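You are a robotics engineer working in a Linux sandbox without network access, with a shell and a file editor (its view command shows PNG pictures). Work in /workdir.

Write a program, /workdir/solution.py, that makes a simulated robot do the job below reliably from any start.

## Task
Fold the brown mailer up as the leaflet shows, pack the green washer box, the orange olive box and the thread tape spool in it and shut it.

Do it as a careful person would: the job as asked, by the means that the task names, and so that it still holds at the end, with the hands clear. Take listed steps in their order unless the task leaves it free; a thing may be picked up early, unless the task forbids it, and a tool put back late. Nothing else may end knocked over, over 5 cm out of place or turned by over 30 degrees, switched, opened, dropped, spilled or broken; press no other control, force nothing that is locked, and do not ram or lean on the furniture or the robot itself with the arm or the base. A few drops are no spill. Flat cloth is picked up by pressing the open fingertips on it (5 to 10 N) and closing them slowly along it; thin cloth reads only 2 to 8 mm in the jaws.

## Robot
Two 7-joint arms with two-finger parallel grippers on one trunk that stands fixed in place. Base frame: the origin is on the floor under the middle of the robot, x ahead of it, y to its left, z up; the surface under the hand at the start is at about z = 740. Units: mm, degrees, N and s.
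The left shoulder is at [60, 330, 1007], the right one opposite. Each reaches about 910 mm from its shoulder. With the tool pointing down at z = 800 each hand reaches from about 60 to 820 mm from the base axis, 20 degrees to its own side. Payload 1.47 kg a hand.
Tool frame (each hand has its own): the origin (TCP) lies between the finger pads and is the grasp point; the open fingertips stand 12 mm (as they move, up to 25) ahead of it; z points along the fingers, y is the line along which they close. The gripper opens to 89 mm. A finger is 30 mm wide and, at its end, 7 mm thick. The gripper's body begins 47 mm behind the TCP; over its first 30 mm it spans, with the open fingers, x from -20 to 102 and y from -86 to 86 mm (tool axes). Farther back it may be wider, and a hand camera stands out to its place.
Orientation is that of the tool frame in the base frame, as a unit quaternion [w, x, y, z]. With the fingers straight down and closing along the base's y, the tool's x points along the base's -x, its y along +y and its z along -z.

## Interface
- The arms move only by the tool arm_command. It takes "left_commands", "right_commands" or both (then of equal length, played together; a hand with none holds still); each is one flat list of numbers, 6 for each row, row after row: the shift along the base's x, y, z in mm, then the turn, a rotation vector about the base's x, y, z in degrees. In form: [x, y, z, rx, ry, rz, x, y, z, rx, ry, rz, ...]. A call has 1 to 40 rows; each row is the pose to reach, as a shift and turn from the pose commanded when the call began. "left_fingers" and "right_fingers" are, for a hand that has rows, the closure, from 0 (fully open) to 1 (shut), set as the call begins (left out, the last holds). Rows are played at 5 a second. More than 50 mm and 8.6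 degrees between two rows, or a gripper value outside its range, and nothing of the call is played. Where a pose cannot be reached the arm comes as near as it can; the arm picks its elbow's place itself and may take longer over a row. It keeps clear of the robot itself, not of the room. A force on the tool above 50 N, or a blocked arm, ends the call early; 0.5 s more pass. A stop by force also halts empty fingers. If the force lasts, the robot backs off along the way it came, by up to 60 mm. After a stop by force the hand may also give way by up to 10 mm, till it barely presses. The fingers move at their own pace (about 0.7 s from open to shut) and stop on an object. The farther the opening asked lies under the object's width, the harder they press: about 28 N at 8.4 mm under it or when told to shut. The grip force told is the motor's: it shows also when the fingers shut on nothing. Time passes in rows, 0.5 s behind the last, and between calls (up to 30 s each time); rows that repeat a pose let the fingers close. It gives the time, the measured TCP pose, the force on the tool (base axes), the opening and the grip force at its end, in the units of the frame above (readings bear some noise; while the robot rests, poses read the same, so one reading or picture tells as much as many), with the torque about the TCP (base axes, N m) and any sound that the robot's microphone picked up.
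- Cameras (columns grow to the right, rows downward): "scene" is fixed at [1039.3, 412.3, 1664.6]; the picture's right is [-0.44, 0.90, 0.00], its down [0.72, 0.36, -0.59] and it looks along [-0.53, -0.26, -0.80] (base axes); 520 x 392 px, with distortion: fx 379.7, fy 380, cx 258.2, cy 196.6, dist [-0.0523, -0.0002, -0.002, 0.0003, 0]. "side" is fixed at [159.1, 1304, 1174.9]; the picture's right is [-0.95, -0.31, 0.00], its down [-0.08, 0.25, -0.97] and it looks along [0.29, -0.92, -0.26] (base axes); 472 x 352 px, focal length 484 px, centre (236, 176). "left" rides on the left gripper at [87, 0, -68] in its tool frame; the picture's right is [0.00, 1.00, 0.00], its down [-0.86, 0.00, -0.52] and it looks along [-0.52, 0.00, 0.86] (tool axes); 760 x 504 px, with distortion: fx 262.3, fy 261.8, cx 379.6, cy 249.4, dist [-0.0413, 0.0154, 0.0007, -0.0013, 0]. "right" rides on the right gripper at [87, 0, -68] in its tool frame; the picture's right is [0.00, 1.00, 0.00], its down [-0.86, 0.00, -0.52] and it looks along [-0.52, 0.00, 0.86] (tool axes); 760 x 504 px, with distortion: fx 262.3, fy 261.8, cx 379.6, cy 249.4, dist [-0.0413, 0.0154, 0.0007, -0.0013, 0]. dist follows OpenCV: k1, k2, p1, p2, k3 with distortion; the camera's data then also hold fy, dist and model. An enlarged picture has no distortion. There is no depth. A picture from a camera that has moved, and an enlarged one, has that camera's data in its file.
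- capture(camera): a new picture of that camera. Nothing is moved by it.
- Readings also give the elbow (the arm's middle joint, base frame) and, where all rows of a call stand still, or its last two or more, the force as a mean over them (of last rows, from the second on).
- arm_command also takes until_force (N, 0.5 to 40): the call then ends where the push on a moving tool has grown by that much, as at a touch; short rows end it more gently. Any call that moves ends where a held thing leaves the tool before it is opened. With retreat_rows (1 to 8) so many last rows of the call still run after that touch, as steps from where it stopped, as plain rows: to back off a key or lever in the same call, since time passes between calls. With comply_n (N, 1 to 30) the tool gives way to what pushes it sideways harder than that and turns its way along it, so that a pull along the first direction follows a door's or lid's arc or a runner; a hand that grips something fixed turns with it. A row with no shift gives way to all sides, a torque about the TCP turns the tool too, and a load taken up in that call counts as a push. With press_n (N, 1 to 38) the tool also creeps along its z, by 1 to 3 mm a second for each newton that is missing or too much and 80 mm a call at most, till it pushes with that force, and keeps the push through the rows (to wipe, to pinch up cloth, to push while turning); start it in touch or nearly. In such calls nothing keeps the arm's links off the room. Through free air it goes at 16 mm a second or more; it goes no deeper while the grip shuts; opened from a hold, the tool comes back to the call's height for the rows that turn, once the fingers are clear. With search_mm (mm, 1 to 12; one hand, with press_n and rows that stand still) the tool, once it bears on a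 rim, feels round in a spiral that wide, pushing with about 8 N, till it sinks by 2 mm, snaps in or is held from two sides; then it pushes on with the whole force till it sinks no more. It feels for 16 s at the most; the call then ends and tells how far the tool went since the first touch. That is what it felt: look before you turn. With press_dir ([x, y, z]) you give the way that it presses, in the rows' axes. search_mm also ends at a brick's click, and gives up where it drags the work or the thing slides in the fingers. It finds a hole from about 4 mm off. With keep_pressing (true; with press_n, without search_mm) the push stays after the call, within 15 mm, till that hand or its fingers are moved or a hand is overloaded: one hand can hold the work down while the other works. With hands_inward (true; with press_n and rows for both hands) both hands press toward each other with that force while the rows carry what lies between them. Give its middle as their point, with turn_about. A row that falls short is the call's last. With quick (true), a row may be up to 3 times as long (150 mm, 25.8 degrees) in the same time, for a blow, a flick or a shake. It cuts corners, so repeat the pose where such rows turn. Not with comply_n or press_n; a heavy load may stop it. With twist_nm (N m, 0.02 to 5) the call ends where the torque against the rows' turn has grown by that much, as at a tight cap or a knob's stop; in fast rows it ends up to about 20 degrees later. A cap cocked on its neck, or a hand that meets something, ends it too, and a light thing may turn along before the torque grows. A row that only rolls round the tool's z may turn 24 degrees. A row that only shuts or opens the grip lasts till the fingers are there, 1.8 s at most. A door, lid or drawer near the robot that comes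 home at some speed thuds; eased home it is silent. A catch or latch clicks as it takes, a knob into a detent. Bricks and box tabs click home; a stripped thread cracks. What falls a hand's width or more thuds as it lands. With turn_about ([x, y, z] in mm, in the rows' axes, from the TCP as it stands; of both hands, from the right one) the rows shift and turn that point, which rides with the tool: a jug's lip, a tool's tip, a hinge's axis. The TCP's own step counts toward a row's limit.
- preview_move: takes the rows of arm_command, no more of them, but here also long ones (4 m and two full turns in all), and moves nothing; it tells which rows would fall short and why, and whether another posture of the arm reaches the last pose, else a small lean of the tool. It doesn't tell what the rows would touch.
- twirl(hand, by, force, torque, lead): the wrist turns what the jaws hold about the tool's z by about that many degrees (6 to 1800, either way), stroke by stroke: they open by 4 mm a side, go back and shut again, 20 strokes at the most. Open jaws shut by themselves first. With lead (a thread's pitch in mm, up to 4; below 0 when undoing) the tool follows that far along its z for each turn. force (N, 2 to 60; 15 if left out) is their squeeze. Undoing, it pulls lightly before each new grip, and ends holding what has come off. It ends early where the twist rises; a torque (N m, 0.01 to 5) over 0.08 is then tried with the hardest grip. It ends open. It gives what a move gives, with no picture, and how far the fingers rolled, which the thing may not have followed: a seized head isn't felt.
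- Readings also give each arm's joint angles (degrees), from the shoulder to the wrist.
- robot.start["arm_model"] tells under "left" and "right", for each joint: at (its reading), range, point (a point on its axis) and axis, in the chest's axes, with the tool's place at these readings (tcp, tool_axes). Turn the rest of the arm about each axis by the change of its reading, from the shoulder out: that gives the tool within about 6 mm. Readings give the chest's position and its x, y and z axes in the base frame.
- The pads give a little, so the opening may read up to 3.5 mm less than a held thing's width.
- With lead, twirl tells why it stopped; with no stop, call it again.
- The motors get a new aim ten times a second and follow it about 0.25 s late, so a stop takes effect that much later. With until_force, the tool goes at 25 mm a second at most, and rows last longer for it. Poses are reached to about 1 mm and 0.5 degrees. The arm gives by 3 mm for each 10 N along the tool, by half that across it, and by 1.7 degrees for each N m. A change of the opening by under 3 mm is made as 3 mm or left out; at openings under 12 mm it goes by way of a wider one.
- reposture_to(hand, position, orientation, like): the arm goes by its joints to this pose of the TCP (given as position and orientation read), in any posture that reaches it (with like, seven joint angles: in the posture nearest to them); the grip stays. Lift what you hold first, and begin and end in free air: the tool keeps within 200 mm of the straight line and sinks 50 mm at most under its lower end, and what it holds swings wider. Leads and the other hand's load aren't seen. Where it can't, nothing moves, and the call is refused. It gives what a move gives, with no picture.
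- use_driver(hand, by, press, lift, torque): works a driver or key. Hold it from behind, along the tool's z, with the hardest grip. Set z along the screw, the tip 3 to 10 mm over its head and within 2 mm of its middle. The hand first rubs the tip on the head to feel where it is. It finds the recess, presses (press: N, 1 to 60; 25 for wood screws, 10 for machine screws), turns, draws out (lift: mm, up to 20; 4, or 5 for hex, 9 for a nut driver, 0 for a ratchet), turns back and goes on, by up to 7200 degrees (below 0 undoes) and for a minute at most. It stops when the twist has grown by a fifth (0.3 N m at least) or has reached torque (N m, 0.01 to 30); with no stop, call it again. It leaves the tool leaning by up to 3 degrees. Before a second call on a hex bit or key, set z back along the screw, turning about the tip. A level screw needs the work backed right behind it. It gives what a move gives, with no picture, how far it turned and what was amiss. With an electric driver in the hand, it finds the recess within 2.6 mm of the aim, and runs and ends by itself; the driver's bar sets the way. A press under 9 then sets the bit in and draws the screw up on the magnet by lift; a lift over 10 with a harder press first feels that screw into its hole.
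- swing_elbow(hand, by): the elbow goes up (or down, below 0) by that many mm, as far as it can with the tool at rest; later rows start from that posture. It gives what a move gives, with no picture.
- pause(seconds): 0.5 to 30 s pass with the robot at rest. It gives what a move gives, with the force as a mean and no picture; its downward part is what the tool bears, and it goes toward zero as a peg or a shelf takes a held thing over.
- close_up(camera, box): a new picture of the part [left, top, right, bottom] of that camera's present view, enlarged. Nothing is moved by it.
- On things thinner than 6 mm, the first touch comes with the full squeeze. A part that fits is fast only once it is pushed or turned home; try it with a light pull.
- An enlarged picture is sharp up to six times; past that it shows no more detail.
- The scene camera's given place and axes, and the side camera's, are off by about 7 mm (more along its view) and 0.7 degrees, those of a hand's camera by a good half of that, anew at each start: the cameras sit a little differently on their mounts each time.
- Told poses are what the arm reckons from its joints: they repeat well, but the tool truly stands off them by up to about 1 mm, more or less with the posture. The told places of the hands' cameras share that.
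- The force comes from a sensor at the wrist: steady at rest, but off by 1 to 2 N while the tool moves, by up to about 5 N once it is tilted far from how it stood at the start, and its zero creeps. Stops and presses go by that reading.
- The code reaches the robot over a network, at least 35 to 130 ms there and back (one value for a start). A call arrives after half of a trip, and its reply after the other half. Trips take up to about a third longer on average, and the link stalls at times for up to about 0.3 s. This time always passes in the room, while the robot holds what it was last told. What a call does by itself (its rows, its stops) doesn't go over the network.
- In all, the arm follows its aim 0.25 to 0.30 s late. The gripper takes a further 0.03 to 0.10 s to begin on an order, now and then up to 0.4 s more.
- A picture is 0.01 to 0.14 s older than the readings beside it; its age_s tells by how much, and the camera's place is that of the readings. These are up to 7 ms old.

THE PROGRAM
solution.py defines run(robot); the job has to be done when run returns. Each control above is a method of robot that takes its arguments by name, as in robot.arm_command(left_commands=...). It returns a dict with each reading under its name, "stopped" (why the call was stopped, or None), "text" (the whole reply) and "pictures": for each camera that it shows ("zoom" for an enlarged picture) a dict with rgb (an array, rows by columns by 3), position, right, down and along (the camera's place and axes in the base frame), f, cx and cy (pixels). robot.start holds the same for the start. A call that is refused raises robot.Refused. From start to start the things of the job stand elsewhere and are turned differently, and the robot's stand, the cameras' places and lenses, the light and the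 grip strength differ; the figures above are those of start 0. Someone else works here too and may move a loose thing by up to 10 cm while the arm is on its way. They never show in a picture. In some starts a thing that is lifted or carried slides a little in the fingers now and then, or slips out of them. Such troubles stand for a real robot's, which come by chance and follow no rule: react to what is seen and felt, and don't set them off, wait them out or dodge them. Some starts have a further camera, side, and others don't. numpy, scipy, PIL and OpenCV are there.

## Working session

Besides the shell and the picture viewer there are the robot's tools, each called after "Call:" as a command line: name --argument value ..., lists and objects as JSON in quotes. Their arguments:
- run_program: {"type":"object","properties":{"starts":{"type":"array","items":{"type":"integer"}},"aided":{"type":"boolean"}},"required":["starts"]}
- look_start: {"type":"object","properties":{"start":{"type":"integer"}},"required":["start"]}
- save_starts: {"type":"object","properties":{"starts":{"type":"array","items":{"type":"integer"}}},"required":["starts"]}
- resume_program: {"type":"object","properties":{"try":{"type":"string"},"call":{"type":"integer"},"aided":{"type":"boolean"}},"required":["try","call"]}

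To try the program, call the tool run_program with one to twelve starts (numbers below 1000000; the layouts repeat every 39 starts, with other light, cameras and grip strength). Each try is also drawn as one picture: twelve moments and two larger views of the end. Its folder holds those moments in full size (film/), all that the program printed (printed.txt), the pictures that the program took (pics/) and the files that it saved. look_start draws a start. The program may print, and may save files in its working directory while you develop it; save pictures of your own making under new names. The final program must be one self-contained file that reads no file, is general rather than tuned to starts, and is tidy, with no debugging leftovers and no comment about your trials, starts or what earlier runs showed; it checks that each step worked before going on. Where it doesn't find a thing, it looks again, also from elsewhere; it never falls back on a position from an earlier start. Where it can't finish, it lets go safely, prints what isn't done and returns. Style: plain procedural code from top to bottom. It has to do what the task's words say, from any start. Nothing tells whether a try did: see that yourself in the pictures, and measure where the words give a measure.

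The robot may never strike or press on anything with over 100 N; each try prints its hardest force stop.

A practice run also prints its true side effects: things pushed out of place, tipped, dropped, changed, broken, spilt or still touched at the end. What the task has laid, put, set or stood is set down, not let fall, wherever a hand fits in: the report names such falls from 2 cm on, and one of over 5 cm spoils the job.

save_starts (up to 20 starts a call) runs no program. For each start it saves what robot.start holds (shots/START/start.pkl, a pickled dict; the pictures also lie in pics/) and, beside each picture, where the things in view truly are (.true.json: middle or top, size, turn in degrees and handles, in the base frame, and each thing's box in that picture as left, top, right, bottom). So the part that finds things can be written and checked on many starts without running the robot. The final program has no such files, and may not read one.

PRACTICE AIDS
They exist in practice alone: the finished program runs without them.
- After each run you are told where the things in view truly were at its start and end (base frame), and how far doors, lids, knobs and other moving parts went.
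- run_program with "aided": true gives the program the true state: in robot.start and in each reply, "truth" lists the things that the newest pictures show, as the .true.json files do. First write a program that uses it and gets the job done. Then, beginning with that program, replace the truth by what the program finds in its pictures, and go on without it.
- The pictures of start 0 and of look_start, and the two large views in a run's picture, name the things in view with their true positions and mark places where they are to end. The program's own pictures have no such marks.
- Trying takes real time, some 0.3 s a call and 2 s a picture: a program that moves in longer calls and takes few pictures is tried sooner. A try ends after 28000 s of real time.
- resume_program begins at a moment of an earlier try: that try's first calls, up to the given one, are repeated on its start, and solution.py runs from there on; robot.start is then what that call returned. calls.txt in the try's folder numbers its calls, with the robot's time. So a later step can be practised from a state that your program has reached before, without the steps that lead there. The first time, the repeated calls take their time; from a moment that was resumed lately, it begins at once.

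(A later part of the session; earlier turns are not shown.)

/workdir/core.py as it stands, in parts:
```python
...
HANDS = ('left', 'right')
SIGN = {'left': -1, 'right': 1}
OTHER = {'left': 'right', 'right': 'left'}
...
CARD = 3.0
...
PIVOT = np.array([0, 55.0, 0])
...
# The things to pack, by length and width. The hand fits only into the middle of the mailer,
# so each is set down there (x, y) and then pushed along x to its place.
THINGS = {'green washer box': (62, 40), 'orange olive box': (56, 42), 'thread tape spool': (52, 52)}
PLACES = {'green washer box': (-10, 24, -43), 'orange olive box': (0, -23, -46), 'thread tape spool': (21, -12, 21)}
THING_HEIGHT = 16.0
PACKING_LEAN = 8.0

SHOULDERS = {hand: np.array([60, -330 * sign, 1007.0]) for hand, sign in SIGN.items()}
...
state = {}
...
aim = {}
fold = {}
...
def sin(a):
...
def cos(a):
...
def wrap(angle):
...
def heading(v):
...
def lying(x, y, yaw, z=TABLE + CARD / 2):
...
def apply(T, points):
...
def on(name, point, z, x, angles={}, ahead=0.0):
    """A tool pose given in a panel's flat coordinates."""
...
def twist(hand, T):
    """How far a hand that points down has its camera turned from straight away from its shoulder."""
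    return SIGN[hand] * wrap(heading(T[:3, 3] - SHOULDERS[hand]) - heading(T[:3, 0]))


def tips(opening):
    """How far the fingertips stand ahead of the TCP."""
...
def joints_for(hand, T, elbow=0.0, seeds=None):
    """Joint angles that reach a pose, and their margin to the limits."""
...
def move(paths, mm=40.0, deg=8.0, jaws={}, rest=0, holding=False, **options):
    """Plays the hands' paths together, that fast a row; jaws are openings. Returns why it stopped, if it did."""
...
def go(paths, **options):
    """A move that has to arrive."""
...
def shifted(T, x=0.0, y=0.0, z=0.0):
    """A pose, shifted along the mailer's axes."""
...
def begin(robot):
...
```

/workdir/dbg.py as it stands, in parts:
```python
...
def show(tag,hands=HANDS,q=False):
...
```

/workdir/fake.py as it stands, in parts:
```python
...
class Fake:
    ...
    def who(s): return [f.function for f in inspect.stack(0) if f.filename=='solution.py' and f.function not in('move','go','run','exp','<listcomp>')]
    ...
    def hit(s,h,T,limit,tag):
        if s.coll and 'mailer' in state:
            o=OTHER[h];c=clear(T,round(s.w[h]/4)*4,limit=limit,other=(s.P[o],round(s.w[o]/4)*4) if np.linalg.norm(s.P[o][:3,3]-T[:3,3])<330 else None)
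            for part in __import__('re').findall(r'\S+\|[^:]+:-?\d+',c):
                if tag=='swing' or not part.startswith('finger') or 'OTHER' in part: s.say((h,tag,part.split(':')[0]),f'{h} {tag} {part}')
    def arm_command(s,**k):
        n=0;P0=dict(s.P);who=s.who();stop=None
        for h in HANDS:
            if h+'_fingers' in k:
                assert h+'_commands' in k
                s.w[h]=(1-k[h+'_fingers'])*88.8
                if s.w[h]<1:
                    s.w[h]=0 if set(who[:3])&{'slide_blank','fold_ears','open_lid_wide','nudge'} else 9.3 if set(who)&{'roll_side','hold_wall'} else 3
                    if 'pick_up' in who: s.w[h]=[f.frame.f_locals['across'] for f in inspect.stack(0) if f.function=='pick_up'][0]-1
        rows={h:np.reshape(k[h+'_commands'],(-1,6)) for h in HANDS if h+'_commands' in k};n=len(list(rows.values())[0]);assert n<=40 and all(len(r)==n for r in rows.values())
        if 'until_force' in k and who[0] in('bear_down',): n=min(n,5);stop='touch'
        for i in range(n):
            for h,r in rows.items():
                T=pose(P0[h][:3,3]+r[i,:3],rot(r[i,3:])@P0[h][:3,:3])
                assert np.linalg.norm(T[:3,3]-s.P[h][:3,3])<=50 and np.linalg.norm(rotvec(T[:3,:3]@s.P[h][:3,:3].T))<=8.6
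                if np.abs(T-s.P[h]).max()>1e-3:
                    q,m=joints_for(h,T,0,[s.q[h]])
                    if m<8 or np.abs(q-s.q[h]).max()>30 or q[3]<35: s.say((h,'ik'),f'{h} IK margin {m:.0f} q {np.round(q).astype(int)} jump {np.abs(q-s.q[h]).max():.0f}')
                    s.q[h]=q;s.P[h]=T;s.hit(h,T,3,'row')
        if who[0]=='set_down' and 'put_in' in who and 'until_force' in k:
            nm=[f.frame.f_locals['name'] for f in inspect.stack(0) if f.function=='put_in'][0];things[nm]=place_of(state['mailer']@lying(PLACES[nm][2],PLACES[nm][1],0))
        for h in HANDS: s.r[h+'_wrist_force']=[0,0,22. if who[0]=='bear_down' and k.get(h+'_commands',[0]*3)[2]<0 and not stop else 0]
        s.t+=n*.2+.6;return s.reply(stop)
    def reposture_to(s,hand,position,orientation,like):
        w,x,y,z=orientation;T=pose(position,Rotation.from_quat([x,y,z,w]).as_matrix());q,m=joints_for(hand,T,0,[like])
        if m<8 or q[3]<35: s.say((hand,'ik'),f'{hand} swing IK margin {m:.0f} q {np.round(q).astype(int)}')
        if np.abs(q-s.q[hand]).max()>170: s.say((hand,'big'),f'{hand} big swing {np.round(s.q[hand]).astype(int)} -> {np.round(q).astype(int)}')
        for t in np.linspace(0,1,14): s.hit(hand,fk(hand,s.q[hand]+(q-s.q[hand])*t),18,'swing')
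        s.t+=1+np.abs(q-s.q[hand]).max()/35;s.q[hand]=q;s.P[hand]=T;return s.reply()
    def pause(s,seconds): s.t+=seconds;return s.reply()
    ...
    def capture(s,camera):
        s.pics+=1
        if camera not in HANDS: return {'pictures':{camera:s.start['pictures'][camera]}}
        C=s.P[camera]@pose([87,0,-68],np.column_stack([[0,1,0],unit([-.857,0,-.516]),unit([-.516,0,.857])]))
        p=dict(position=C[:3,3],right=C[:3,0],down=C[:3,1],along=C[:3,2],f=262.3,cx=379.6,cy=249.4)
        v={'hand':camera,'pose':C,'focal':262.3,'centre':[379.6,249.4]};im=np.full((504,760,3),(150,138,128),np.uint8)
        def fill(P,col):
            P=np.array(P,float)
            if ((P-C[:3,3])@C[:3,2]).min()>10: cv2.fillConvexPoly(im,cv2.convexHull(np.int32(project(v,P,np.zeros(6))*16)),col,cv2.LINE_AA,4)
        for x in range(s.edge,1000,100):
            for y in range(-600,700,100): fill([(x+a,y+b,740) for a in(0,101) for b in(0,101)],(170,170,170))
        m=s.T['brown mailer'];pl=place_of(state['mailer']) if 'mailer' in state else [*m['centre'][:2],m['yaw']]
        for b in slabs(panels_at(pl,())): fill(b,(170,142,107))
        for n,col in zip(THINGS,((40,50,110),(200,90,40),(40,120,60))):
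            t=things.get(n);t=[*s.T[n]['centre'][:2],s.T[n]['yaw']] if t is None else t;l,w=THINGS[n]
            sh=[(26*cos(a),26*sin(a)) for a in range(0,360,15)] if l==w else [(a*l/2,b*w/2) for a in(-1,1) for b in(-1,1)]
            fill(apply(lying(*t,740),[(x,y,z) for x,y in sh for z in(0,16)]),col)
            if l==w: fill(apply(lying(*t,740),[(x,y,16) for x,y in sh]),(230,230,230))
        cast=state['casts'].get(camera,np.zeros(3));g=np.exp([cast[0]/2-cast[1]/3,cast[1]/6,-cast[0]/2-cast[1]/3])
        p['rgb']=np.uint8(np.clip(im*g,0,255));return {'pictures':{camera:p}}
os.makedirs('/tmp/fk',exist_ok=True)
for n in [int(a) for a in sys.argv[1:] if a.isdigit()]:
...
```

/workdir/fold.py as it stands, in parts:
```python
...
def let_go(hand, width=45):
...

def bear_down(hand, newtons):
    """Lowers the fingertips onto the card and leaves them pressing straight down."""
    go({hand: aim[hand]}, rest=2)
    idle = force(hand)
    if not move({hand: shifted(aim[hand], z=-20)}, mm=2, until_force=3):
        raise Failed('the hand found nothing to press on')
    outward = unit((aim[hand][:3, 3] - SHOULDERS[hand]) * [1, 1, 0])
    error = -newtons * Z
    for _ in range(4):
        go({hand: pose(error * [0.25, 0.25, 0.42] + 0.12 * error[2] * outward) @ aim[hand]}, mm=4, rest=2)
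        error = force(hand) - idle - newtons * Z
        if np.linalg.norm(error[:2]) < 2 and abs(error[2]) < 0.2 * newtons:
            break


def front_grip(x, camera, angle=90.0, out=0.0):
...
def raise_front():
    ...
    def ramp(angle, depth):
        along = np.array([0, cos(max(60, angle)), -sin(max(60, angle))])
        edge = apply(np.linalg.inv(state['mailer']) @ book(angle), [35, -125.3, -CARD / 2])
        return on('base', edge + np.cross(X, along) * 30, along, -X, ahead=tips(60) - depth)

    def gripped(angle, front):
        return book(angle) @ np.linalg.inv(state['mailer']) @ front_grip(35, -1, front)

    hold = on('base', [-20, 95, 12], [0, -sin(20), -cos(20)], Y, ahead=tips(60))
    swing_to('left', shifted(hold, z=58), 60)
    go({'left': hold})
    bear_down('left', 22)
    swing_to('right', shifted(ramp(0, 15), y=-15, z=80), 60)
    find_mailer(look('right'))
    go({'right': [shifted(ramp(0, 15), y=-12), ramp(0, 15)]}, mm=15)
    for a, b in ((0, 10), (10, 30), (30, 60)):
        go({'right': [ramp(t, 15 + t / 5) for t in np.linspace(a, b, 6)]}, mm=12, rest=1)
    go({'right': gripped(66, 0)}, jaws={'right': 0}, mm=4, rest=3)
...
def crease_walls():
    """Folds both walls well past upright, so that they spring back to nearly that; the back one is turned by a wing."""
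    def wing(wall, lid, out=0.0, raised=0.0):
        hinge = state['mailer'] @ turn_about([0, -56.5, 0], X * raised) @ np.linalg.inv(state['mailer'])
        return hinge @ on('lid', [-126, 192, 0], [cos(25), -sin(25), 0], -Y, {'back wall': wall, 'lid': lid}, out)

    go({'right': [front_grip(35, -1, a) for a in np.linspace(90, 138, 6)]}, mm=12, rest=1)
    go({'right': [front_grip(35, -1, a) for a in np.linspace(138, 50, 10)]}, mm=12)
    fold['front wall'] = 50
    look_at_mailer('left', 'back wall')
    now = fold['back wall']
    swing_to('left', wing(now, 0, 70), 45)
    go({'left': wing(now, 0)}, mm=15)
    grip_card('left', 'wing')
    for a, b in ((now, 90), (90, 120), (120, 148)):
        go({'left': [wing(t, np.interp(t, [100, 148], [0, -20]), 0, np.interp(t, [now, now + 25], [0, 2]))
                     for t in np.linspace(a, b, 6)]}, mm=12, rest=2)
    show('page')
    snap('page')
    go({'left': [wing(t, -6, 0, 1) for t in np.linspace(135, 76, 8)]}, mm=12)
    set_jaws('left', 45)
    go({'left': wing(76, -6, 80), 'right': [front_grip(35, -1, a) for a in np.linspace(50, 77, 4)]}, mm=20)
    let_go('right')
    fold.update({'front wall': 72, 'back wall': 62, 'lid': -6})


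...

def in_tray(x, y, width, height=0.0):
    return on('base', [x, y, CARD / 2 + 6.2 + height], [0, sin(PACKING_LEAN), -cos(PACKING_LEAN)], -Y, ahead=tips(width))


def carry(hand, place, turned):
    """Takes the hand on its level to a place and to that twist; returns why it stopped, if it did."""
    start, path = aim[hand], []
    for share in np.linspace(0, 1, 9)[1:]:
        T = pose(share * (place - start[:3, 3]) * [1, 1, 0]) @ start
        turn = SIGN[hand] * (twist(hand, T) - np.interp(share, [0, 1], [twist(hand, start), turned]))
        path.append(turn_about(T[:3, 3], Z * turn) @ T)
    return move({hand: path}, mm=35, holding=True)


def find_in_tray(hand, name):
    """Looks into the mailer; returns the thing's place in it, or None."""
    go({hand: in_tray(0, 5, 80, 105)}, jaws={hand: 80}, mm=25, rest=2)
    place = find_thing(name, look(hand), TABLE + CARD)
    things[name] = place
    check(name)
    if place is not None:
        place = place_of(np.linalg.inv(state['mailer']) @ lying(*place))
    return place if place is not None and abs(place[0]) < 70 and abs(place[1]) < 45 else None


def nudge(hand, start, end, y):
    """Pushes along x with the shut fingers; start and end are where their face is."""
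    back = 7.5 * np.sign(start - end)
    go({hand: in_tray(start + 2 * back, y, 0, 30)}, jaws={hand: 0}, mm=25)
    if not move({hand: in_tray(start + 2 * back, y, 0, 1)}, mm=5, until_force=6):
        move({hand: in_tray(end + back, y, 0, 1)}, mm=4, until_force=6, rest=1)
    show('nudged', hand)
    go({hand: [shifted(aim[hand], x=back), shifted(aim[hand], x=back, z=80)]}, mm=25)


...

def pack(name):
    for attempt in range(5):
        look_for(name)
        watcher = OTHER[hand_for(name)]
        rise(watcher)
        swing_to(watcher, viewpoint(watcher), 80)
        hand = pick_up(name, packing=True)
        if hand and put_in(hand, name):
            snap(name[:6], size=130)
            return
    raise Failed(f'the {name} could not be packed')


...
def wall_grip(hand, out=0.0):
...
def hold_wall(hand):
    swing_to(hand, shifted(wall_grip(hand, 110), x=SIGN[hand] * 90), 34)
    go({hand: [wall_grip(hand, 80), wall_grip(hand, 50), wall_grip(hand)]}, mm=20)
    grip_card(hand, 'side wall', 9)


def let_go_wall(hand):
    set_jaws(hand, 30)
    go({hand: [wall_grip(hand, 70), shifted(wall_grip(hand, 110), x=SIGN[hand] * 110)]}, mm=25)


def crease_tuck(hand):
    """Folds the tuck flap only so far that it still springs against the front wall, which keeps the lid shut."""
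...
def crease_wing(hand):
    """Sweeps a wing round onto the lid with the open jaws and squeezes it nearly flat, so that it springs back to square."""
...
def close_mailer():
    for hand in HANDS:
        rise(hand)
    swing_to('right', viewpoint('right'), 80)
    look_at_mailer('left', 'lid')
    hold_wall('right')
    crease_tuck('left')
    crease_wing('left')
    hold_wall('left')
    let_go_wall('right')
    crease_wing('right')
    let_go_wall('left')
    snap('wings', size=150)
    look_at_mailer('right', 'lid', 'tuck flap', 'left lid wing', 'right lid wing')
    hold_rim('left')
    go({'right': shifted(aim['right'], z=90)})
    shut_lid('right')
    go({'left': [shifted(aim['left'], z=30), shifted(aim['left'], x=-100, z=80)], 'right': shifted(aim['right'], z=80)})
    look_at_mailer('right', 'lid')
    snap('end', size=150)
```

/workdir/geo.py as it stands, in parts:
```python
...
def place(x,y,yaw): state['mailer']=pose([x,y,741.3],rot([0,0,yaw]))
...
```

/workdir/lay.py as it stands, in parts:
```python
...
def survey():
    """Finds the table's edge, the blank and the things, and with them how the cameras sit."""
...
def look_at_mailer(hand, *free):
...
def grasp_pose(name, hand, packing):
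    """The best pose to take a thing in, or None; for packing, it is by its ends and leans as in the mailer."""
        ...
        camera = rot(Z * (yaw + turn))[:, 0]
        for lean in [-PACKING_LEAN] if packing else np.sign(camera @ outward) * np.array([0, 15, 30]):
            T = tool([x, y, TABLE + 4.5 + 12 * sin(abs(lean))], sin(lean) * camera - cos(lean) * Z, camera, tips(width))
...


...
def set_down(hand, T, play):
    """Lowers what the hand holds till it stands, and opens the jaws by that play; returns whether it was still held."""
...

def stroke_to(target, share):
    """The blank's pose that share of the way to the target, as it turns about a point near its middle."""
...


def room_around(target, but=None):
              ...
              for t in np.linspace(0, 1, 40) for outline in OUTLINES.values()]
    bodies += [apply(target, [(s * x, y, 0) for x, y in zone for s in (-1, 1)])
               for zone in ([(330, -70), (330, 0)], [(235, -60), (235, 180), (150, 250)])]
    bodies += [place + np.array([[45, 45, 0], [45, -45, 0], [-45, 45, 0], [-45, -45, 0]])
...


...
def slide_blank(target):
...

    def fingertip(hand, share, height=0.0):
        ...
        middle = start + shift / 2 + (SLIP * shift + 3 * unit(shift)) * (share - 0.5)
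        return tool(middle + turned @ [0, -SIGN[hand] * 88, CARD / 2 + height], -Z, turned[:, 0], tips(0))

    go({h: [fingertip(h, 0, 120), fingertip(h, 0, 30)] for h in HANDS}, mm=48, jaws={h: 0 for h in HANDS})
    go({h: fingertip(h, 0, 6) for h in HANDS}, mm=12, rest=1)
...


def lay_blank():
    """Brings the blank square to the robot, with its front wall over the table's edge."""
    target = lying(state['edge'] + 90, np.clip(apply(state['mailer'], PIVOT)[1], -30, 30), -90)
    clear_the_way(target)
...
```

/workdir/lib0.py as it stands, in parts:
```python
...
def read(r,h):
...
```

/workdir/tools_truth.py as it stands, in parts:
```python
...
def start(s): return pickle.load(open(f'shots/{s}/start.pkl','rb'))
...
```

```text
@ survey t=14.8 match 1.00 [482.7  11.6 -81.3] edge 330.0 mounts [[0.5, 2.1, 0.4, 0.2, -0.2, 0.3], [-2.6, 2.6, -0.1, 0.0, 0.3, 0.3]] | g [508 381 116] | o [653 256  -6] | t [ 535 -309   16]
@ orange olive box t=18.4 | o [651 256 174] s0.95
@ orange olive box t=31.0 | o [634 339 174] s0.95
@ mailer t=36.2 match 1.00 [481.2  11.9 -81.6]
@ meant t=46.8 [420.   19.9 -90. ]
@ mailer t=52.0 match 1.00 [418.7  20.6 -90.3]
@ mailer t=65.2 match 0.68 [416.9  16.4 -90.3]
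@ mailer t=101.2 match 1.00 [415.6  16.2 -90.7] bawa=38
  ## crease_walls<fold_tray left row knuckle+|left lid wing:1
@ mailer t=131.9 match 1.00 [415.   15.8 -91.1] frwa=71 bawa=62 li=-6
  ## swing_to<fold_ears<fold_tray left swing finger-|left lid wing:15
@ mailer t=178.8 match 0.99 [416.6  17.3 -91.2] frwa=88 bawa=62 li=-5
  ## swing_to<fold_ears<fold_tray right swing finger+|right lid wing:15
  ## swing_to<pinch_ears<fold_tray right swing camera|OTHER plug:28
  ## swing_to<pinch_ears<fold_tray right swing knuckle+|OTHER plug:28
  ## pinch_ears<fold_tray right row knuckle-|right front ear:2
  ## pinch_ears<fold_tray right row body|right front ear:2
  ## swing_to<open_lid_wide<fold_tray left swing finger+|OTHER body:13
  ## swing_to<open_lid_wide<fold_tray left swing finger+|OTHER wrist:29
  ## swing_to<open_lid_wide<fold_tray left swing body|OTHER wrist:28
  ## swing_to<open_lid_wide<fold_tray left swing plug|OTHER wrist:20
  ## swing_to<open_lid_wide<fold_tray left swing finger+|OTHER knuckle+:29
  ## swing_to<open_lid_wide<fold_tray left swing knuckle+|OTHER body:24
  ## swing_to<open_lid_wide<fold_tray left swing knuckle+|OTHER wrist:15
  ## swing_to<open_lid_wide<fold_tray left swing finger-|OTHER body:27
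  ## swing_to<open_lid_wide<fold_tray left swing finger+|OTHER camera:29
  ## swing_to<open_lid_wide<fold_tray left swing finger-|OTHER camera:28
  ## swing_to<open_lid_wide<fold_tray left swing knuckle-|OTHER body:27
  ## swing_to<open_lid_wide<fold_tray left swing finger+|OTHER plug:29
  ## swing_to<open_lid_wide<fold_tray left swing finger-|OTHER wrist:25
  ## swing_to<open_lid_wide<fold_tray left swing knuckle-|OTHER wrist:23
  ## swing_to<open_lid_wide<fold_tray left swing finger+|lid:16
  ## open_lid_wide<fold_tray left row knuckle+|tuck flap:3
  ## open_lid_wide<fold_tray left row body|tuck flap:0
  ## open_lid_wide<fold_tray left row knuckle+|lid:0
  ## open_lid_wide<fold_tray left row knuckle-|lid:3
  ## open_lid_wide<fold_tray left row knuckle-|tuck flap:1
  ## open_lid_wide<fold_tray left row body|lid:3
  ## swing_to<roll_side<fold_tray left swing finger+|lid:11
  ## swing_to<roll_side<fold_tray left swing finger-|lid:15
  ## swing_to<roll_side<fold_tray left swing finger+|left lid wing:9
  ## swing_to<roll_side<fold_tray left swing finger-|left lid wing:10
  ## swing_to<roll_side<fold_tray left swing knuckle+|lid:11
  ## swing_to<roll_side<fold_tray left swing finger+|tuck flap:15
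  ## swing_to<roll_side<fold_tray left swing knuckle+|tuck flap:14
  ## swing_to<roll_side<fold_tray left swing body|tuck flap:14
  ## swing_to<roll_side<fold_tray left swing knuckle+|left lid wing:8
  ## swing_to<roll_side<fold_tray left swing knuckle-|left lid wing:17
  ## roll_side<fold_tray right row knuckle+|right front ear:0
  ## roll_side<fold_tray right row knuckle-|right front ear:1
  ## roll_side<fold_tray right row knuckle+|right back ear:0
  ## roll_side<fold_tray right row knuckle-|right back ear:1
  ## roll_side<fold_tray right row body|right front ear:0
  ## roll_side<fold_tray left row camera|left lid wing:2
  ## roll_side<fold_tray left row camera|lid:3
  ## roll_side<fold_tray left row camera|tuck flap:2
  ## roll_side<fold_tray left row knuckle-|left front ear:0
  ## roll_side<fold_tray left row knuckle+|left front ear:3
  ## roll_side<fold_tray left row knuckle-|left outer wall:0
  ## roll_side<fold_tray left row knuckle+|left wall top:1
  ## roll_side<fold_tray left row knuckle-|left wall top:1
  ## roll_side<fold_tray left row knuckle+|left inner wall:0
  ## roll_side<fold_tray right row camera|right lid wing:2
  ## roll_side<fold_tray right row camera|lid:3
  ## roll_side<fold_tray right row camera|tuck flap:2
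  ## fold_tray left row camera|lid:0
  ## fold_tray left row camera|left lid wing:0
  ## fold_tray right row camera|lid:0
  ## fold_tray right row camera|right lid wing:0
  ## fold_tray left row camera|tuck flap:1
  ## fold_tray right row camera|tuck flap:1
@ mailer t=311.5 match 0.93 [416.4  19.2 -90.8] li=-13
@ green washer box t=334.5 | g None s0.00
@ green washer box t=342.2 | g [ 532 -312  272] s0.60
@ green washer box t=350.1 | g [ 527 -311    4] s0.42
@ green washer box t=356.2 | g [ 541 -302  258] s0.42
@ green washer box t=362.0 | g [ 527 -306   -6] s0.44
@ green washer box t=368.0 | g [ 537 -301   82] s0.42
@ green washer box t=376.5 | g [ 527 -306  172] s0.43
@ green washer box t=382.7 | g [ 539 -301   76] s0.41
@ green washer box t=388.7 | g [ 535 -300  120] s0.34
@ green washer box t=390.9 | g [ 528 -313   38] s0.43
@ green washer box t=399.2 | g [ 527 -306  138] s0.41
@ green washer box t=405.3 | g [ 542 -304   48] s0.43
@ green washer box t=411.6 | g [ 532 -300  134] s0.43
@ green washer box t=418.1 | g [ 539 -302   46] s0.41
@ green washer box t=426.9 | g [ 532 -301  134] s0.42
@ green washer box t=433.3 | g [ 540 -303   46] s0.42
@ green washer box t=439.7 | g [ 531 -301  132] s0.42
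@ green washer box t=446.2 | g [ 540 -302   46] s0.42
FAILED the green washer box could not be packed
time 446 calls 212 pictures 34
real	2m59.151s
user	2m58.672s
sys	0m0.492s
```

```bash
cd /workdir && python3 - <<'E'
s=open('core.py').read()
s=s.replace("return SIGN[hand] * wrap(heading(T[:3, 3] - SHOULDERS[hand]) - heading(T[:3, 0]))","return SIGN[hand] * wrap(heading(T[:3, 0]) - heading(T[:3, 3] - SHOULDERS[hand]))")
open('core.py','w').write(s)
s=open('fold.py').read()
s=s.replace("turn = SIGN[hand] * (twist(hand, T) - np.interp(share, [0, 1], [twist(hand, start), turned]))","turn = SIGN[hand] * (np.interp(share, [0, 1], [twist(hand, start), turned]) - twist(hand, T))")
open('fold.py','w').write(s)
s=open('fake.py').read()
s=s.replace("((40,50,110),(200,90,40),(40,120,60))","((40,120,60),(200,90,40),(40,50,110))")
s=s.replace("if s.coll and 'mailer' in state:","if s.coll and 'mailer' in state and (not ONLY or set(s.who())&set(ONLY)):")
s=s.replace("os.makedirs('/tmp/fk'","ONLY=[a[2:] for a in sys.argv if a.startswith('--')]\nos.makedirs('/tmp/fk'")
open('fake.py','w').write(s)
E
./mk.sh core.py see.py lay.py fold.py dbg.py e9.py && export OMP_NUM_THREADS=1 && (python3 fake.py 28 -q > o2 2>&1 &) ; export OMP_NUM_THREADS=1; time python3 fake.py 16 -q -c --pack --close_mailer 2>&1 | cut -c1-200 | tail -n +8; cut -c1-200 o2
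```

```text
@ meant t=46.8 [420.   19.9 -90. ]
@ mailer t=52.0 match 1.00 [418.7  20.6 -90.3]
@ mailer t=65.2 match 0.68 [416.9  16.4 -90.3]
@ mailer t=101.2 match 1.00 [415.6  16.2 -90.7] bawa=38
@ mailer t=131.9 match 1.00 [415.   15.8 -91.1] frwa=71 bawa=62 li=-6
@ mailer t=178.8 match 0.99 [416.6  17.3 -91.2] frwa=88 bawa=62 li=-5
@ mailer t=311.5 match 0.93 [416.4  19.2 -90.8] li=-13
@ green washer box t=334.5 | g [507 381 116] s1.01
@ mailer t=347.1 match 0.90 [416.3  21.  -90.4] li=-14
@ green washer box t=365.7 | g [441  63  90] s1.09
@ orange olive box t=373.2 | o [634 340  -6] s1.02
@ mailer t=382.0 match 0.87 [416.2  22.9 -89.9] li=-15
  ## set_down<put_in<pack left row body|front wall:3
@ orange olive box t=401.6 | o [394  69  88] s0.98
  ## swing_to<pack left big swing [  43   -5    0  117   -6   62 -134] -> [ 12 -24   0 139  11  64  97]
  ## swing_to<pick_up<pack right big swing [ 19 -22   0 138  11  62 104] -> [  7   0   0 110  -8  71 -83]
@ thread tape spool t=419.7 | t [ 534 -311   22] s0.48
@ mailer t=428.5 match 0.96 [414.2  22.7 -90.7] li=-16
@ thread tape spool t=440.3 | t None s0.06
@ thread tape spool t=451.4 | t [ 530 -309   50] s0.78
@ thread tape spool t=461.5 | t [ 529 -311   22] s0.48
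@ mailer t=470.3 match 0.95 [412.3  22.5 -91.4] li=-16
@ thread tape spool t=482.1 | t None s0.06
@ thread tape spool t=493.2 | t [ 531 -309  100] s0.77
@ thread tape spool t=503.3 | t [ 530 -311   22] s0.48
@ mailer t=512.1 match 0.97 [410.4  22.3 -92.1] li=-16
@ thread tape spool t=523.9 | t None s0.05
@ thread tape spool t=534.8 | t [ 531 -309  100] s0.77
@ thread tape spool t=544.9 | t [ 530 -311   22] s0.48
@ mailer t=553.7 match 0.98 [408.6  22.1 -92.9] li=-16
@ thread tape spool t=565.5 | t [397   1 102] s0.44
  ## swing_to<close_mailer right big swing [  48    0    0  111   -7   64 -127] -> [ 20 -26   0 140  10  62 108]
@ mailer t=575.8 match 1.00 [406.9  22.  -93.6] li=-16
  ## swing_to<hold_wall<close_mailer right big swing [ 20 -26   0 140  10  62 108] -> [  40  -35    0  166  -26   36 -117]
  ## crease_tuck<close_mailer left row knuckle+|tuck flap:1
  ## swing_to<crease_wing<close_mailer left swing camera|table:15
  ## crease_wing<close_mailer left row body|left lid wing:0
  ## crease_wing<close_mailer left row knuckle+|left lid wing:2
  ## crease_wing<close_mailer left row knuckle+|lid:0
  ## swing_to<hold_wall<close_mailer left big swing [-17  26   0 115  54  87  51] -> [  26  -40    0  171  -17   30 -145]
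  ## swing_to<crease_wing<close_mailer right big swing [  37  -39    0  169  -24   36 -122] -> [-10  49   0  85  51 102  51]
  ## swing_to<crease_wing<close_mailer right swing camera|table:15
  ## crease_wing<close_mailer right row body|right lid wing:0
  ## crease_wing<close_mailer right row knuckle-|right lid wing:1
  ## crease_wing<close_mailer right row knuckle-|lid:0
@ mailer t=670.1 match 0.94 [407.   23.7 -93.5] li=-18 tufl=63 Lliwi=85 Rliwi=90
  ## swing_to<hold_rim<close_mailer left big swing [  22  -43    0  172  -14   30 -151] -> [  6 -16   0 146  23  51  78]
  ## part<shut_lid<close_mailer right row knuckle+|tuck flap:2
  ## part<shut_lid<close_mailer right row body|tuck flap:0
@ mailer t=720.0 match 0.69 [408.8  24.5 -94.4] li=51
DONE
time 720 calls 340 pictures 42
==== start 28
@ survey t=12.4 match 0.98 [545.1 219.9 129.1] edge 281.0 mounts [[0.3, 2.9, 0.9, 0.3, -0.1, -0.1], [-3.9, -0.6, -3.6, -0.0, 0.6, 0.1]] | g [326 438  78] | o [499 411 116] | t [ 584 -229   22]
@ orange olive box t=15.5 | o [497 410 118] s0.98
@ orange olive box t=28.1 | o [562 459 118] s0.99
@ thread tape spool t=31.5 | t None s0.00
@ thread tape spool t=38.1 | t [ 585 -233    8] s0.73
@ thread tape spool t=41.9 | t None s0.00
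@ thread tape spool t=46.9 | t [ 585 -233    8] s0.73
@ thread tape spool t=50.8 | t None s0.00
@ thread tape spool t=55.8 | t [ 585 -233    8] s0.73
@ thread tape spool t=59.6 | t None s0.00
@ thread tape spool t=64.7 | t [ 585 -233    8] s0.73
@ thread tape spool t=68.5 | t None s0.00
FAILED the thread tape spool could not be put aside
time 68 calls 37 pictures 19
real	2m12.005s
user	2m11.027s
sys	0m0.572s
```

```bash
cd /workdir && python3 - <<'E'
s=open('core.py').read()
s=s.replace("PACKING_LEAN = 8.0\n","")
s=s.replace("# so each is set down there (x, y) and then pushed along x to its place.","# so each is set down there (x, y) and pushed on to its last x; at the back the hand leans away from the lid.")
s=s.replace("THING_HEIGHT = 16.0","LEANS = {'green washer box': 8, 'orange olive box': 0, 'thread tape spool': 0}\nTHING_HEIGHT = 16.0")
open('core.py','w').write(s)
s=open('lay.py').read()
s=s.replace("[-PACKING_LEAN]","[-LEANS[name]]")
open('lay.py','w').write(s)
s=open('fold.py').read()
s=s.replace("""def in_tray(x, y, width, height=0.0):
    return on('base', [x, y, CARD / 2 + 6.2 + height], [0, sin(PACKING_LEAN), -cos(PACKING_LEAN)], -Y, ahead=tips(width))
""","""def in_tray(x, y, height, lean, width):
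    return on('base', [x, y, CARD / 2 + 4.5 + 12 * sin(lean) + height], [0, sin(lean), -cos(lean)], -Y, ahead=tips(width))
""")
s=s.replace("in_tray(0, 5, 80, 105)","in_tray(0, 5, 105, 4, 80)")
a=s.index("def nudge");b=s.index("def pack(name)")
s=s[:a]+'''def nudge(hand, name):
    """Pushes a thing from where it was set down to its place, with the shut fingers."""
    x, y, end = PLACES[name]

    def behind(middle, gap, height=1.0):
        return in_tray(middle + THINGS[name][0] / 2 + 7.5 + gap, y, height, LEANS[name], 0)

    go({hand: behind(x, 7, 30)}, jaws={hand: 0}, mm=25, rest=3)
    if not move({hand: behind(x, 7)}, mm=5, until_force=6):
        move({hand: behind(end, 0)}, mm=4, until_force=6, rest=1)
    show('nudged', hand)
    go({hand: shifted(aim[hand], x=6)})


def put_in(hand, name):
    """Carries a thing round the mailer's side, sets it down inside and pushes it to its place; returns whether it is in."""
    x, y, end = PLACES[name]

    def held(x, y, height):
        return in_tray(x, y, height, LEANS[name], THINGS[name][0])

    level = held(x, y, 95)[2, 3]
    if (move({hand: shifted(aim[hand], z=level - aim[hand][2, 3])}, mm=25, holding=True)
            or carry(hand, apply(state['mailer'], [SIGN[hand] * 280, -20, 0]), twist(hand, held(x, y, 0)))):
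        return False
    look_at_mailer(OTHER[hand], 'lid')
    if move({hand: [held(SIGN[hand] * 150, -15, 95), held(x, y, 95)]}, mm=25, holding=True):
        return False
    if set_down(hand, held(x, y, 0), 8):
        go({hand: shifted(aim[hand], z=30)}, mm=10)
        if end != x:
            nudge(hand, name)
    go({hand: shifted(aim[hand], z=level - aim[hand][2, 3])}, mm=25)
    return find_in_tray(hand, name) is not None


'''+s[b:]
open('fold.py','w').write(s)
s=open('fake.py').read()
s=s.replace("(230,230,230))\n","(230,230,230));fill(apply(lying(*t,740),[(x*.45,y*.45,16) for x,y in sh]),(60,70,120))\n")
open('fake.py','w').write(s)
E
./mk.sh core.py see.py lay.py fold.py dbg.py e9.py && export OMP_NUM_THREADS=1 && (python3 fake.py 28 -q > o2 2>&1 &) ; export OMP_NUM_THREADS=1; time python3 fake.py 7 -q 2>&1 | cut -c1-200 | grep -v '@ mailer\|big swing'; sleep 15; cut -c1-200 o2 | grep -v '@ mailer\|big swing'
```

```text
==== start 7
@ survey t=15.5 match 1.00 [ 558.2   92.8 -105.7] edge 432.0 mounts [[-1.2, -0.1, 2.3, 0.0, 0.1, -0.2], [-1.9, -1.7, 2.2, 0.0, -0.0, -0.3]] | g [807 294  96] | o [701 380  72] | t [ 640 -371   38]
@ green washer box t=19.9 | g [807 294  96] s0.92
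@ green washer box t=33.5 | g [591 397  98] s0.92
@ meant t=48.7 [522.  30. -90.]
  ## crease_walls<fold_tray right IK margin -16 q [ 26  88   0  10  23 124 -58] jump 34
  ## swing_to<crease_walls<fold_tray left swing IK margin -90 q [-11  80   0  31  62 112 113]
  ## crease_walls<fold_tray left IK margin -67 q [-10  81   0  31  62 111 114] jump 1
  ## let_go<crease_walls<fold_tray right IK margin -79 q [ 45 130   0 -82 -11 122 -51] jump 6
@ green washer box t=342.1 | g [590 398  98] s1.05
@ green washer box t=372.9 | g [543  68  90] s1.03
@ orange olive box t=382.6 | o [701 381  72] s1.02
@ orange olive box t=414.0 | o [497  65  92] s0.96
@ thread tape spool t=432.4 | t [ 638 -369   36] s0.93
@ thread tape spool t=454.6 | t [508   1  26] s0.83
  ## swing_to<crease_wing<close_mailer left swing IK margin 0 q [-13  75   0  36  53 115  63]
  ## crease_wing<close_mailer left IK margin 30 q [-11  80   0  27  56 116  67] jump 8
  ## swing_to<crease_wing<close_mailer right swing IK margin -107 q [ -8  95   0   0  60 123  77]
  ## crease_wing<close_mailer right IK margin -72 q [ -6  95   0   0  61 121  78] jump 2
  ## swing_to<shut_lid<close_mailer right swing IK margin -110 q [ 26  44   0  44   8 108 -65]
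  ## part<shut_lid<close_mailer right IK margin -101 q [ 26  45   0  44   8 108 -65] jump 1
DONE
time 611 calls 276 pictures 27
==== start 28
@ survey t=12.4 match 0.98 [545.1 219.9 129.1] edge 281.0 mounts [[0.3, 2.9, 0.9, 0.3, -0.1, -0.1], [-3.9, -0.6, -3.6, -0.0, 0.6, 0.1]] | g [326 438  78] | o [499 411 116] | t [ 585 -233  138]
@ orange olive box t=15.5 | o [497 410 118] s0.98
@ orange olive box t=28.1 | o [562 459 118] s0.99
@ thread tape spool t=31.5 | t [ 586 -231  114] s0.89
@ thread tape spool t=43.9 | t [ 547 -268  102] s0.91
@ meant t=64.3 [ 444.2  132.3 -174.5]
@ meant t=83.4 [ 377.6   56.1 -118.3]
@ meant t=100.1 [371.  30. -90.]
  ## swing_to<fold_ears<fold_tray left swing IK margin 2 q [  9 -48   0 179  41  46  69]
  ## fold_ears<fold_tray left IK margin 1 q [ 12 -44   0 180  45  41  66] jump 5
  ## swing_to<fold_ears<fold_tray right swing IK margin 4 q [ 28 -42   0 177  46  33  80]
  ## fold_ears<fold_tray right IK margin 4 q [ 31 -37   0 177  52  29  75] jump 6
@ green washer box t=396.5 | g [324 439  78] s1.02
@ green washer box t=427.3 | g [393  66  90] s1.06
@ orange olive box t=437.7 | o [560 458 120] s0.98
@ orange olive box t=470.3 | o [344  65  92] s0.97
@ thread tape spool t=488.7 | t [ 545 -267  112] s0.89
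@ thread tape spool t=509.3 | t [354  -2  14] s0.90
  ## swing_to<hold_wall<close_mailer left swing IK margin 5 q [  38  -55    0  176  -21   44 -127]
  ## hold_wall<close_mailer left IK margin 7 q [  40  -49    0  174  -23   40 -122] jump 6
  ## let_go_wall<close_mailer right IK margin 7 q [  37  -48    0  174  -21   38 -130] jump 7
  ## let_go_wall<close_mailer left IK margin 7 q [  40  -45    0  174  -25   37 -119] jump 7
DONE
time 663 calls 306 pictures 33
real	0m18.780s
user	0m17.827s
sys	0m0.431s
```

```bash
cd /workdir && python3 - <<'E'
s=open('fake.py').read()
s=s.replace("s.q[h]=q;s.P[h]=T;s.hit(h,T,3,'row')","s.q[h]=q;s.P[h]=T;s.hit(h,T,3,'row');REC.append((who,h,np.linalg.inv(state['mailer'])@T,False))")
s=s.replace("s.t+=1+np.abs(q-s.q[hand]).max()/35;","REC.append((s.who(),hand,np.linalg.inv(state.get('mailer',np.eye(4)))@T,True))\n        s.t+=1+np.abs(q-s.q[hand]).max()/35;")
s=s.replace("ONLY=[","REC=[]\nONLY=[")
s+="    pickle.dump(REC,open('/workdir/rec.pkl','wb'))\n"
open('fake.py','w').write(s)
E
export OMP_NUM_THREADS=1; python3 fake.py 16 -q | tail -2
cat > reach.py <<'E'
import pickle,sys
exec(open('core.py').read())
R=pickle.load(open('rec.pkl','rb'))
G={}
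cur={}
for who,h,T,sw in R:
    w=[x for x in who if x not in('swing_to','swing_both','part','fold_tray','close_mailer','set_jaws','grip_card')]
    if not w or set(w)&{'survey','lay_blank','pick_up','carry','rise','look_for'}: continue
    G.setdefault((w[-1] if w[-1]!='pack' else 'pack/'+w[0],h),[]).append((T,sw))
def ev(h,L,M):
    q=None;mm=999;e=999;E=0
    for i,(T,sw) in enumerate(L):
        if not sw and i%3 and i!=len(L)-1: continue
        q,m=joints_for(h,M@T,0,None if sw or q is None else [q])
        if m<-3: q,m=joints_for(h,M@T)
        mm=min(mm,m);e=min(e,q[3]);E=max(E,q[3])
    return mm,e,E
P=eval(sys.argv[1]);only=sys.argv[2:]
print(' '*28,*[f'{str(p):>15}' for p in P])
for (n,h),L in G.items():
    if only and not any(o in n for o in only): continue
    print(f'{n:22} {h:5}',*['%5.0f %4.0f %4.0f'%ev(h,L,lying(*p)) for p in P])
E
time python3 reach.py "[(372,0,-90),(400,0,-90),(440,0,-90),(485,0,-90),(485,-40,-90),(485,40,-90),(520,0,-90)]"
```

```text
DONE
time 596 calls 277 pictures 27
                               (372, 0, -90)   (400, 0, -90)   (440, 0, -90)   (485, 0, -90) (485, -40, -90)  (485, 40, -90)   (520, 0, -90)
raise_front            left     67   96  114    73   89  108    70   77   97    60   58   83    48   45   81    64   67   84    23   23   70
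raise_front            right    23  124  158    25  119  156    28  112  153    33  103  148    27  108  154    39   96  142    37   94  144
crease_walls           right    26   99  155    28   92  153    32   80  149    37   63  144    32   70  149    43   52  138    42   40  139
crease_walls           left     11   91  170    16   82  165    24   68  157    32   43  149    33   47  148    -2   -5  149   -61   31  143
hold_front             left     35  142  146    39  139  142    43  133  136    47  125  129    43  120  124    47  127  134    49  119  122
hold_front             right    30  145  149    33  141  145    37  134  139    42  126  132    43  127  138    38  123  126    45  119  126
fold_ears              left      3  125  178     8  119  173    16  110  165    25   99  156    26   99  155    24   98  157    31   89  150
let_go                 right    36  142  145    40  139  141    43  133  135    47  125  127    48  130  133    43  120  122    49  119  121
fold_ears              right     3  125  178     8  119  173    16  110  165    25   99  156    24   98  157    26   99  155    31   89  150
pinch_ears             right    19  145  162    22  141  159    27  133  153    24  125  147    20  129  152    28  120  142    23  117  142
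let_go                 left     36  142  145    40  139  141    43  133  135    47  125  127    43  120  122    48  130  133    49  119  121
open_lid_wide          left     20  137  153    20  133  149    39  130  142    46  109  135    45  101  125    36  114  145    21   95  126
roll_side              left     17  149  164    22  145  159    30  139  151    38  132  143    39  127  142    38  134  143    45  125  136
roll_side              right    17  143  164    22  139  159    28  132  151    25  123  143    20  127  143    29  118  142    23  116  136
look_at_mailer         right    36  145  145    40  141  141    47  134  134    55  126  126    54  127  127    57  124  124    62  119  119
seat_walls             right    33  145  148    37  140  144    44  133  137    52  125  129    50  129  131    51  120  126    57  118  122
seat_walls             left     33  145  148    37  140  144    44  133  137    52  125  129    51  120  126    50  129  131    57  118  122
pack/pack              right    36  145  145    40  141  141    47  134  134    55  126  126    54  127  127    57  124  124    62  119  119
pack/put_in            left     17  112  164    22  105  159    21   94  152    19   79  143    23   78  141    14   78  145    17   64  136
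pack/set_down          left     44  134  136    41  130  131    38  123  125    34  115  117    38  109  110    31  121  123    32  108  110
pack/nudge             left     43  128  137    41  124  132    37  117  126    34  109  118    37  102  111    30  115  124    31  102  111
pack/find_in_tray      left     45  131  131    43  127  127    39  120  120    36  112  112    39  105  105    32  118  118    33  105  105
pack/pack              left     36  145  145    40  141  141    47  134  134    55  126  126    57  124  124    54  127  127    62  119  119
pack/put_in            right    23  134  158    27  130  153    24  122  146    21  111  137    16  111  138    25  109  135    19  102  130
pack/set_down          right    41  135  137    38  131  133    35  124  126    32  116  118    28  122  123    35  110  112    30  109  111
pack/find_in_tray      right    43  131  132    40  127  128    37  120  122    34  112  114    30  118  119    37  105  107    31  105  106
hold_wall              right     8  156  173    11  153  170    17  147  164    23  141  157    20  145  161    28  136  153    29  136  152
crease_tuck            left     24  128  157    30  123  151    37  114  144    46  103  135    46  103  135    46  102  135    53   94  128
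crease_wing            left     44   87  137    50   78  131    56   62  123    18   21  113    37   34  112    -2   38  113  -127    2  104
hold_wall              left      8  156  173    11  153  170    17  147  164    23  141  157    28  136  153    20  145  161    29  136  152
let_go_wall            right     5  159  175     9  155  172    15  150  166    22  143  159    19  148  162    26  138  155    27  138  153
crease_wing            right    44   87  137    50   78  131    56   62  123    18   21  113    -2   38  113    37   34  112  -127    2  104
let_go_wall            left      5  159  175     9  155  172    15  150  166    22  143  159    26  138  155    19  148  162    27  138  153
hold_rim               left     26  154  155    31  149  150    38  141  143    47  133  134    48  129  133    45  134  136    54  125  127
shut_lid               right    28   75  153    31   66  150    35   46  146   -71    2  140   -13   23  145  -119    1  134  -131   -0  135
real	0m6.344s
user	0m6.192s
sys	0m0.056s
```

```bash
cd /workdir && export OMP_NUM_THREADS=1; python3 reach.py "[(488,0,-80),(488,-25,-80),(488,-25,-84),(488,0,-100),(488,-30,-100),(488,-60,-100),(488,-40,-106),(438,0,-90)]" crease_ shut_lid hold_wall hold_rim let_go_wall
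```

```text
                               (488, 0, -80) (488, -25, -80) (488, -25, -84)  (488, 0, -100) (488, -30, -100) (488, -60, -100) (488, -40, -106)   (438, 0, -90)
crease_walls           right    36   49  145    33   57  147    34   60  147    42   72  139    37   76  144    33   80  148    39   83  142    32   81  149
crease_walls           left     23   77  158    24   78  157    27   67  154  -188    0  138  -183   -3  138  -179   -0  137  -312   -0  131    23   68  158
hold_wall              right    15  140  154     8  143  156    18  143  157    23  140  158    20  144  161    17  147  164    19  145  162    16  147  165
crease_tuck            left     35  117  146    35  117  146    40  111  141    57   85  124    58   85  123    59   84  122    64   72  117    37  114  144
crease_wing            left     56   73  125    55   75  126    56   62  120  -193    0   99  -209   26   98  -213   25   97  -358   -2   89    56   62  123
hold_wall              left     23  140  158    26  137  155    26  137  155    15  140  154    22  137  151    29  133  148    10  135  148    16  147  165
let_go_wall            right     9  143  155     2  146  156    12  146  158    20  142  161    17  146  164    15  149  166    16  146  165    14  150  167
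crease_wing            right  -193    0   99  -272   -2  100  -181    2  105    56   73  125    56   69  125    57   65  124    49   84  132    56   62  123
let_go_wall            left     20  142  161    23  139  158    23  139  158     9  143  155    17  139  152    24  135  150     5  138  149    14  150  167
hold_rim               left     38  138  143    39  136  142    42  134  139    55  123  126    57  122  124    60  120  121    62  114  119    38  142  143
shut_lid               right  -131   -0  141  -102   -0  145   -84    0  144    17   27  136    40   37  141    36   46  145    41   53  140    35   48  146
```

```bash
cd /workdir && python3 - <<'E'
s=open('lay.py').read()
s=s.replace("""    bodies += [apply(target, [(s * x, y, 0) for x, y in zone for s in (-1, 1)])
""","""    bodies += [apply(T, [(s * x, y, 0) for x, y in zone for s in (-1, 1)]) for T in (target, work_spot())
""")
s=s.replace("def stroke_to(target, share):",'''def work_spot(y=0.0, turn=0.0):
    """Where the mailer is folded; the farther off that has to be, the more it is shifted and turned toward a hand."""
    x = max(state['edge'] + 56, 415)
    far = np.interp(x, [415, 490], [0, 1])
    return lying(x, y * far, turn * far - 90)


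def stroke_to(target, share):''')
s=s.replace("np.clip(apply(state['mailer'], PIVOT)[1], -30, 30), -90)","0, -90)")
open('lay.py','w').write(s)
s=open('fold.py').read()
s=s.replace("def bear_down(",'''def slide_mailer(hand, spot):
    """Slides the mailer over the table with the hand that holds it."""
    go({hand: spot @ np.linalg.inv(state['mailer']) @ aim[hand]}, mm=8, deg=2, rest=1)
    state['mailer'] = spot


def bear_down(''')
s=s.replace("""    go({'right': [front_grip(35, -1, a) for a in np.linspace(90, 138, 6)]}""","""    slide_mailer('right', work_spot(-20, 8))
    go({'right': [front_grip(35, -1, a) for a in np.linspace(90, 138, 6)]}""")
s=s.replace("""    let_go('right')
    fold.update({'front wall': 72""","""    slide_mailer('right', work_spot())
    let_go('right')
    fold.update({'front wall': 72""")
s=s.replace("""    hold_wall('right')
    crease_tuck('left')
    crease_wing('left')
    hold_wall('left')
    let_go_wall('right')
""","""    hold_wall('right')
    slide_mailer('right', work_spot(0, 7))
    crease_tuck('left')
    crease_wing('left')
    hold_wall('left')
    let_go_wall('right')
    slide_mailer('left', work_spot(-45, -9))
""")
s=s.replace("shifted(wall_grip(hand, 110), x=SIGN[hand] * 110)","shifted(wall_grip(hand, 110), x=SIGN[hand] * 90)")
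open('fold.py','w').write(s)
E
./mk.sh core.py see.py lay.py fold.py dbg.py e9.py && export OMP_NUM_THREADS=1 && (python3 fake.py 28 0 -q > o2 2>&1 &) ; export OMP_NUM_THREADS=1; time python3 fake.py 7 15 -q 2>&1 | cut -c1-200 | grep -v '@ \|big swing'; sleep 5; cut -c1-200 o2 | grep -v '@ \|big swing'
```

```text
==== start 7
  ## swing_to<raise_front<fold_tray left swing IK margin 19 q [ 25  72   0  24   9 102  26]
  ## raise_front<fold_tray left IK margin 26 q [ 25  75   0  23   9 100  26] jump 3
  ## bear_down<raise_front<fold_tray left IK margin 34 q [25 74  0 31  9 93 25] jump 0
DONE
time 614 calls 280 pictures 27
==== start 15
  ## slide_blank<lay_blank left IK margin -39 q [34 80  0  2  0 97 34] jump 56
  ## swing_to<raise_front<fold_tray left swing IK margin 17 q [ 25  70   0  28   8 100  25]
  ## raise_front<fold_tray left IK margin 21 q [ 25  75   0  23   8 100  25] jump 5
  ## bear_down<raise_front<fold_tray left IK margin 26 q [26 78  0 23  8 97 25] jump 0
DONE
time 649 calls 300 pictures 31
==== start 28
DONE
time 662 calls 310 pictures 33
==== start 0
DONE
time 601 calls 280 pictures 27
real	0m34.265s
user	0m33.161s
sys	0m0.450s
```

```bash
cd /workdir && python3 - <<'E'
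s=open('lay.py').read()
s=s.replace("turned @ [0, -SIGN[hand] * 88, CARD / 2 + height]","turned @ [-35, -SIGN[hand] * 85, CARD / 2 + height]")
s=s.replace("lying(state['edge'] + 90, 0, -90)","lying(state['edge'] + 90, 15, -90)")
open('lay.py','w').write(s)
s=open('fold.py').read()
s=s.replace("hold = on('base', [-20, 95, 12]","hold = on('base', [-30, 95, 12]").replace("shifted(hold, z=58)","shifted(hold, z=45)")
open('fold.py','w').write(s)
E
cat > e8.py <<'E'
def exp(robot):
    begin(robot);state['cams']=robot.start['pictures']
    survey()
    lay_blank()
E
./mk.sh core.py see.py lay.py fold.py dbg.py e8.py && export OMP_NUM_THREADS=1 && (python3 fake.py $(seq 0 19) -q > o2 2>&1 &) ; export OMP_NUM_THREADS=1; time python3 fake.py $(seq 20 38) -q > o1 2>&1; sleep 20; cat o2 o1 | cut -c1-200 | grep -v '@ \|big swing' | tr '\n' ' ' | sed 's/====/\n/g'
```

```text
 start 0 time 50 calls 27 pictures 10 
 start 1 time 127 calls 65 pictures 18 
 start 2   ## slide_blank<lay_blank right IK margin -75 q [ 32  77   0   8   0  95 -13] jump 50 time 88 calls 47 pictures 14 
 start 3 time 74 calls 38 pictures 12 
 start 4 time 70 calls 38 pictures 12 
 start 5 time 69 calls 38 pictures 12 
 start 6 time 55 calls 27 pictures 10 
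 start 7 time 55 calls 27 pictures 10 
 start 8 time 54 calls 27 pictures 10 
 start 9 time 51 calls 27 pictures 10 
 start 10 time 86 calls 49 pictures 14 
 start 11   ## slide_blank<lay_blank right IK margin 13 q [34 65  0 30  0 85 11] jump 33 time 54 calls 27 pictures 10 
 start 12 time 128 calls 67 pictures 18 
 start 13 time 71 calls 36 pictures 12 
 start 14 time 72 calls 38 pictures 12 
 start 15 time 89 calls 47 pictures 14 
 start 16 time 52 calls 27 pictures 10 
 start 17 time 70 calls 38 pictures 12 
 start 18 time 69 calls 38 pictures 12 
 start 19 time 69 calls 36 pictures 12 
 start 20 time 90 calls 47 pictures 14 
 start 21 time 94 calls 45 pictures 14 
 start 22 time 54 calls 27 pictures 10 
 start 23 time 52 calls 27 pictures 10 
 start 24 time 91 calls 49 pictures 15 
 start 25 time 69 calls 36 pictures 12 
 start 26 time 51 calls 27 pictures 10 
 start 27 time 75 calls 38 pictures 12 
 start 28 time 107 calls 56 pictures 16 
 start 29 time 56 calls 27 pictures 10 
 start 30 time 84 calls 49 pictures 14 
 start 31 time 111 calls 56 pictures 16 
 start 32 time 53 calls 27 pictures 10 
 start 33 time 110 calls 56 pictures 16 
 start 34 time 67 calls 38 pictures 12 
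 start 35 time 90 calls 45 pictures 14 
 start 36 time 54 calls 27 pictures 10 
 start 37 time 68 calls 38 pictures 12 
 start 38 time 71 calls 38 pictures 12 
real	2m52.848s
user	2m48.013s
sys	0m2.754s
```

```bash
cd /workdir && python3 - <<'E'
s=open('lay.py').read()
s=s.replace("""    go({h: [fingertip(h, 0, 120), fingertip(h, 0, 30)] for h in HANDS}""","""    while abs(turn) > 5 and min(joints_for(h, fingertip(h, share, 60))[1] for h in HANDS for share in (0, 1)) < 15:
        turn /= 2
    go({h: [fingertip(h, 0, 120), fingertip(h, 0, 30)] for h in HANDS}""")
open('lay.py','w').write(s)
E
./mk.sh core.py see.py lay.py fold.py dbg.py e8.py && export OMP_NUM_THREADS=1 && python3 fake.py 2 11 29 -q | grep -v '@ \|big swing'; ./mk.sh core.py see.py lay.py fold.py dbg.py e9.py; python3 fake.py 7 -q | grep -v '@ \|big swing'
```

```text
==== start 2
  ## slide_blank<lay_blank right IK margin 44 q [33 59  0 41  0 80 10] jump 30
time 89 calls 47 pictures 14
==== start 11
  ## slide_blank<lay_blank right IK margin 13 q [34 65  0 30  0 85 11] jump 33
time 54 calls 27 pictures 10
==== start 29
time 56 calls 27 pictures 10
==== start 7
DONE
time 613 calls 280 pictures 27
```

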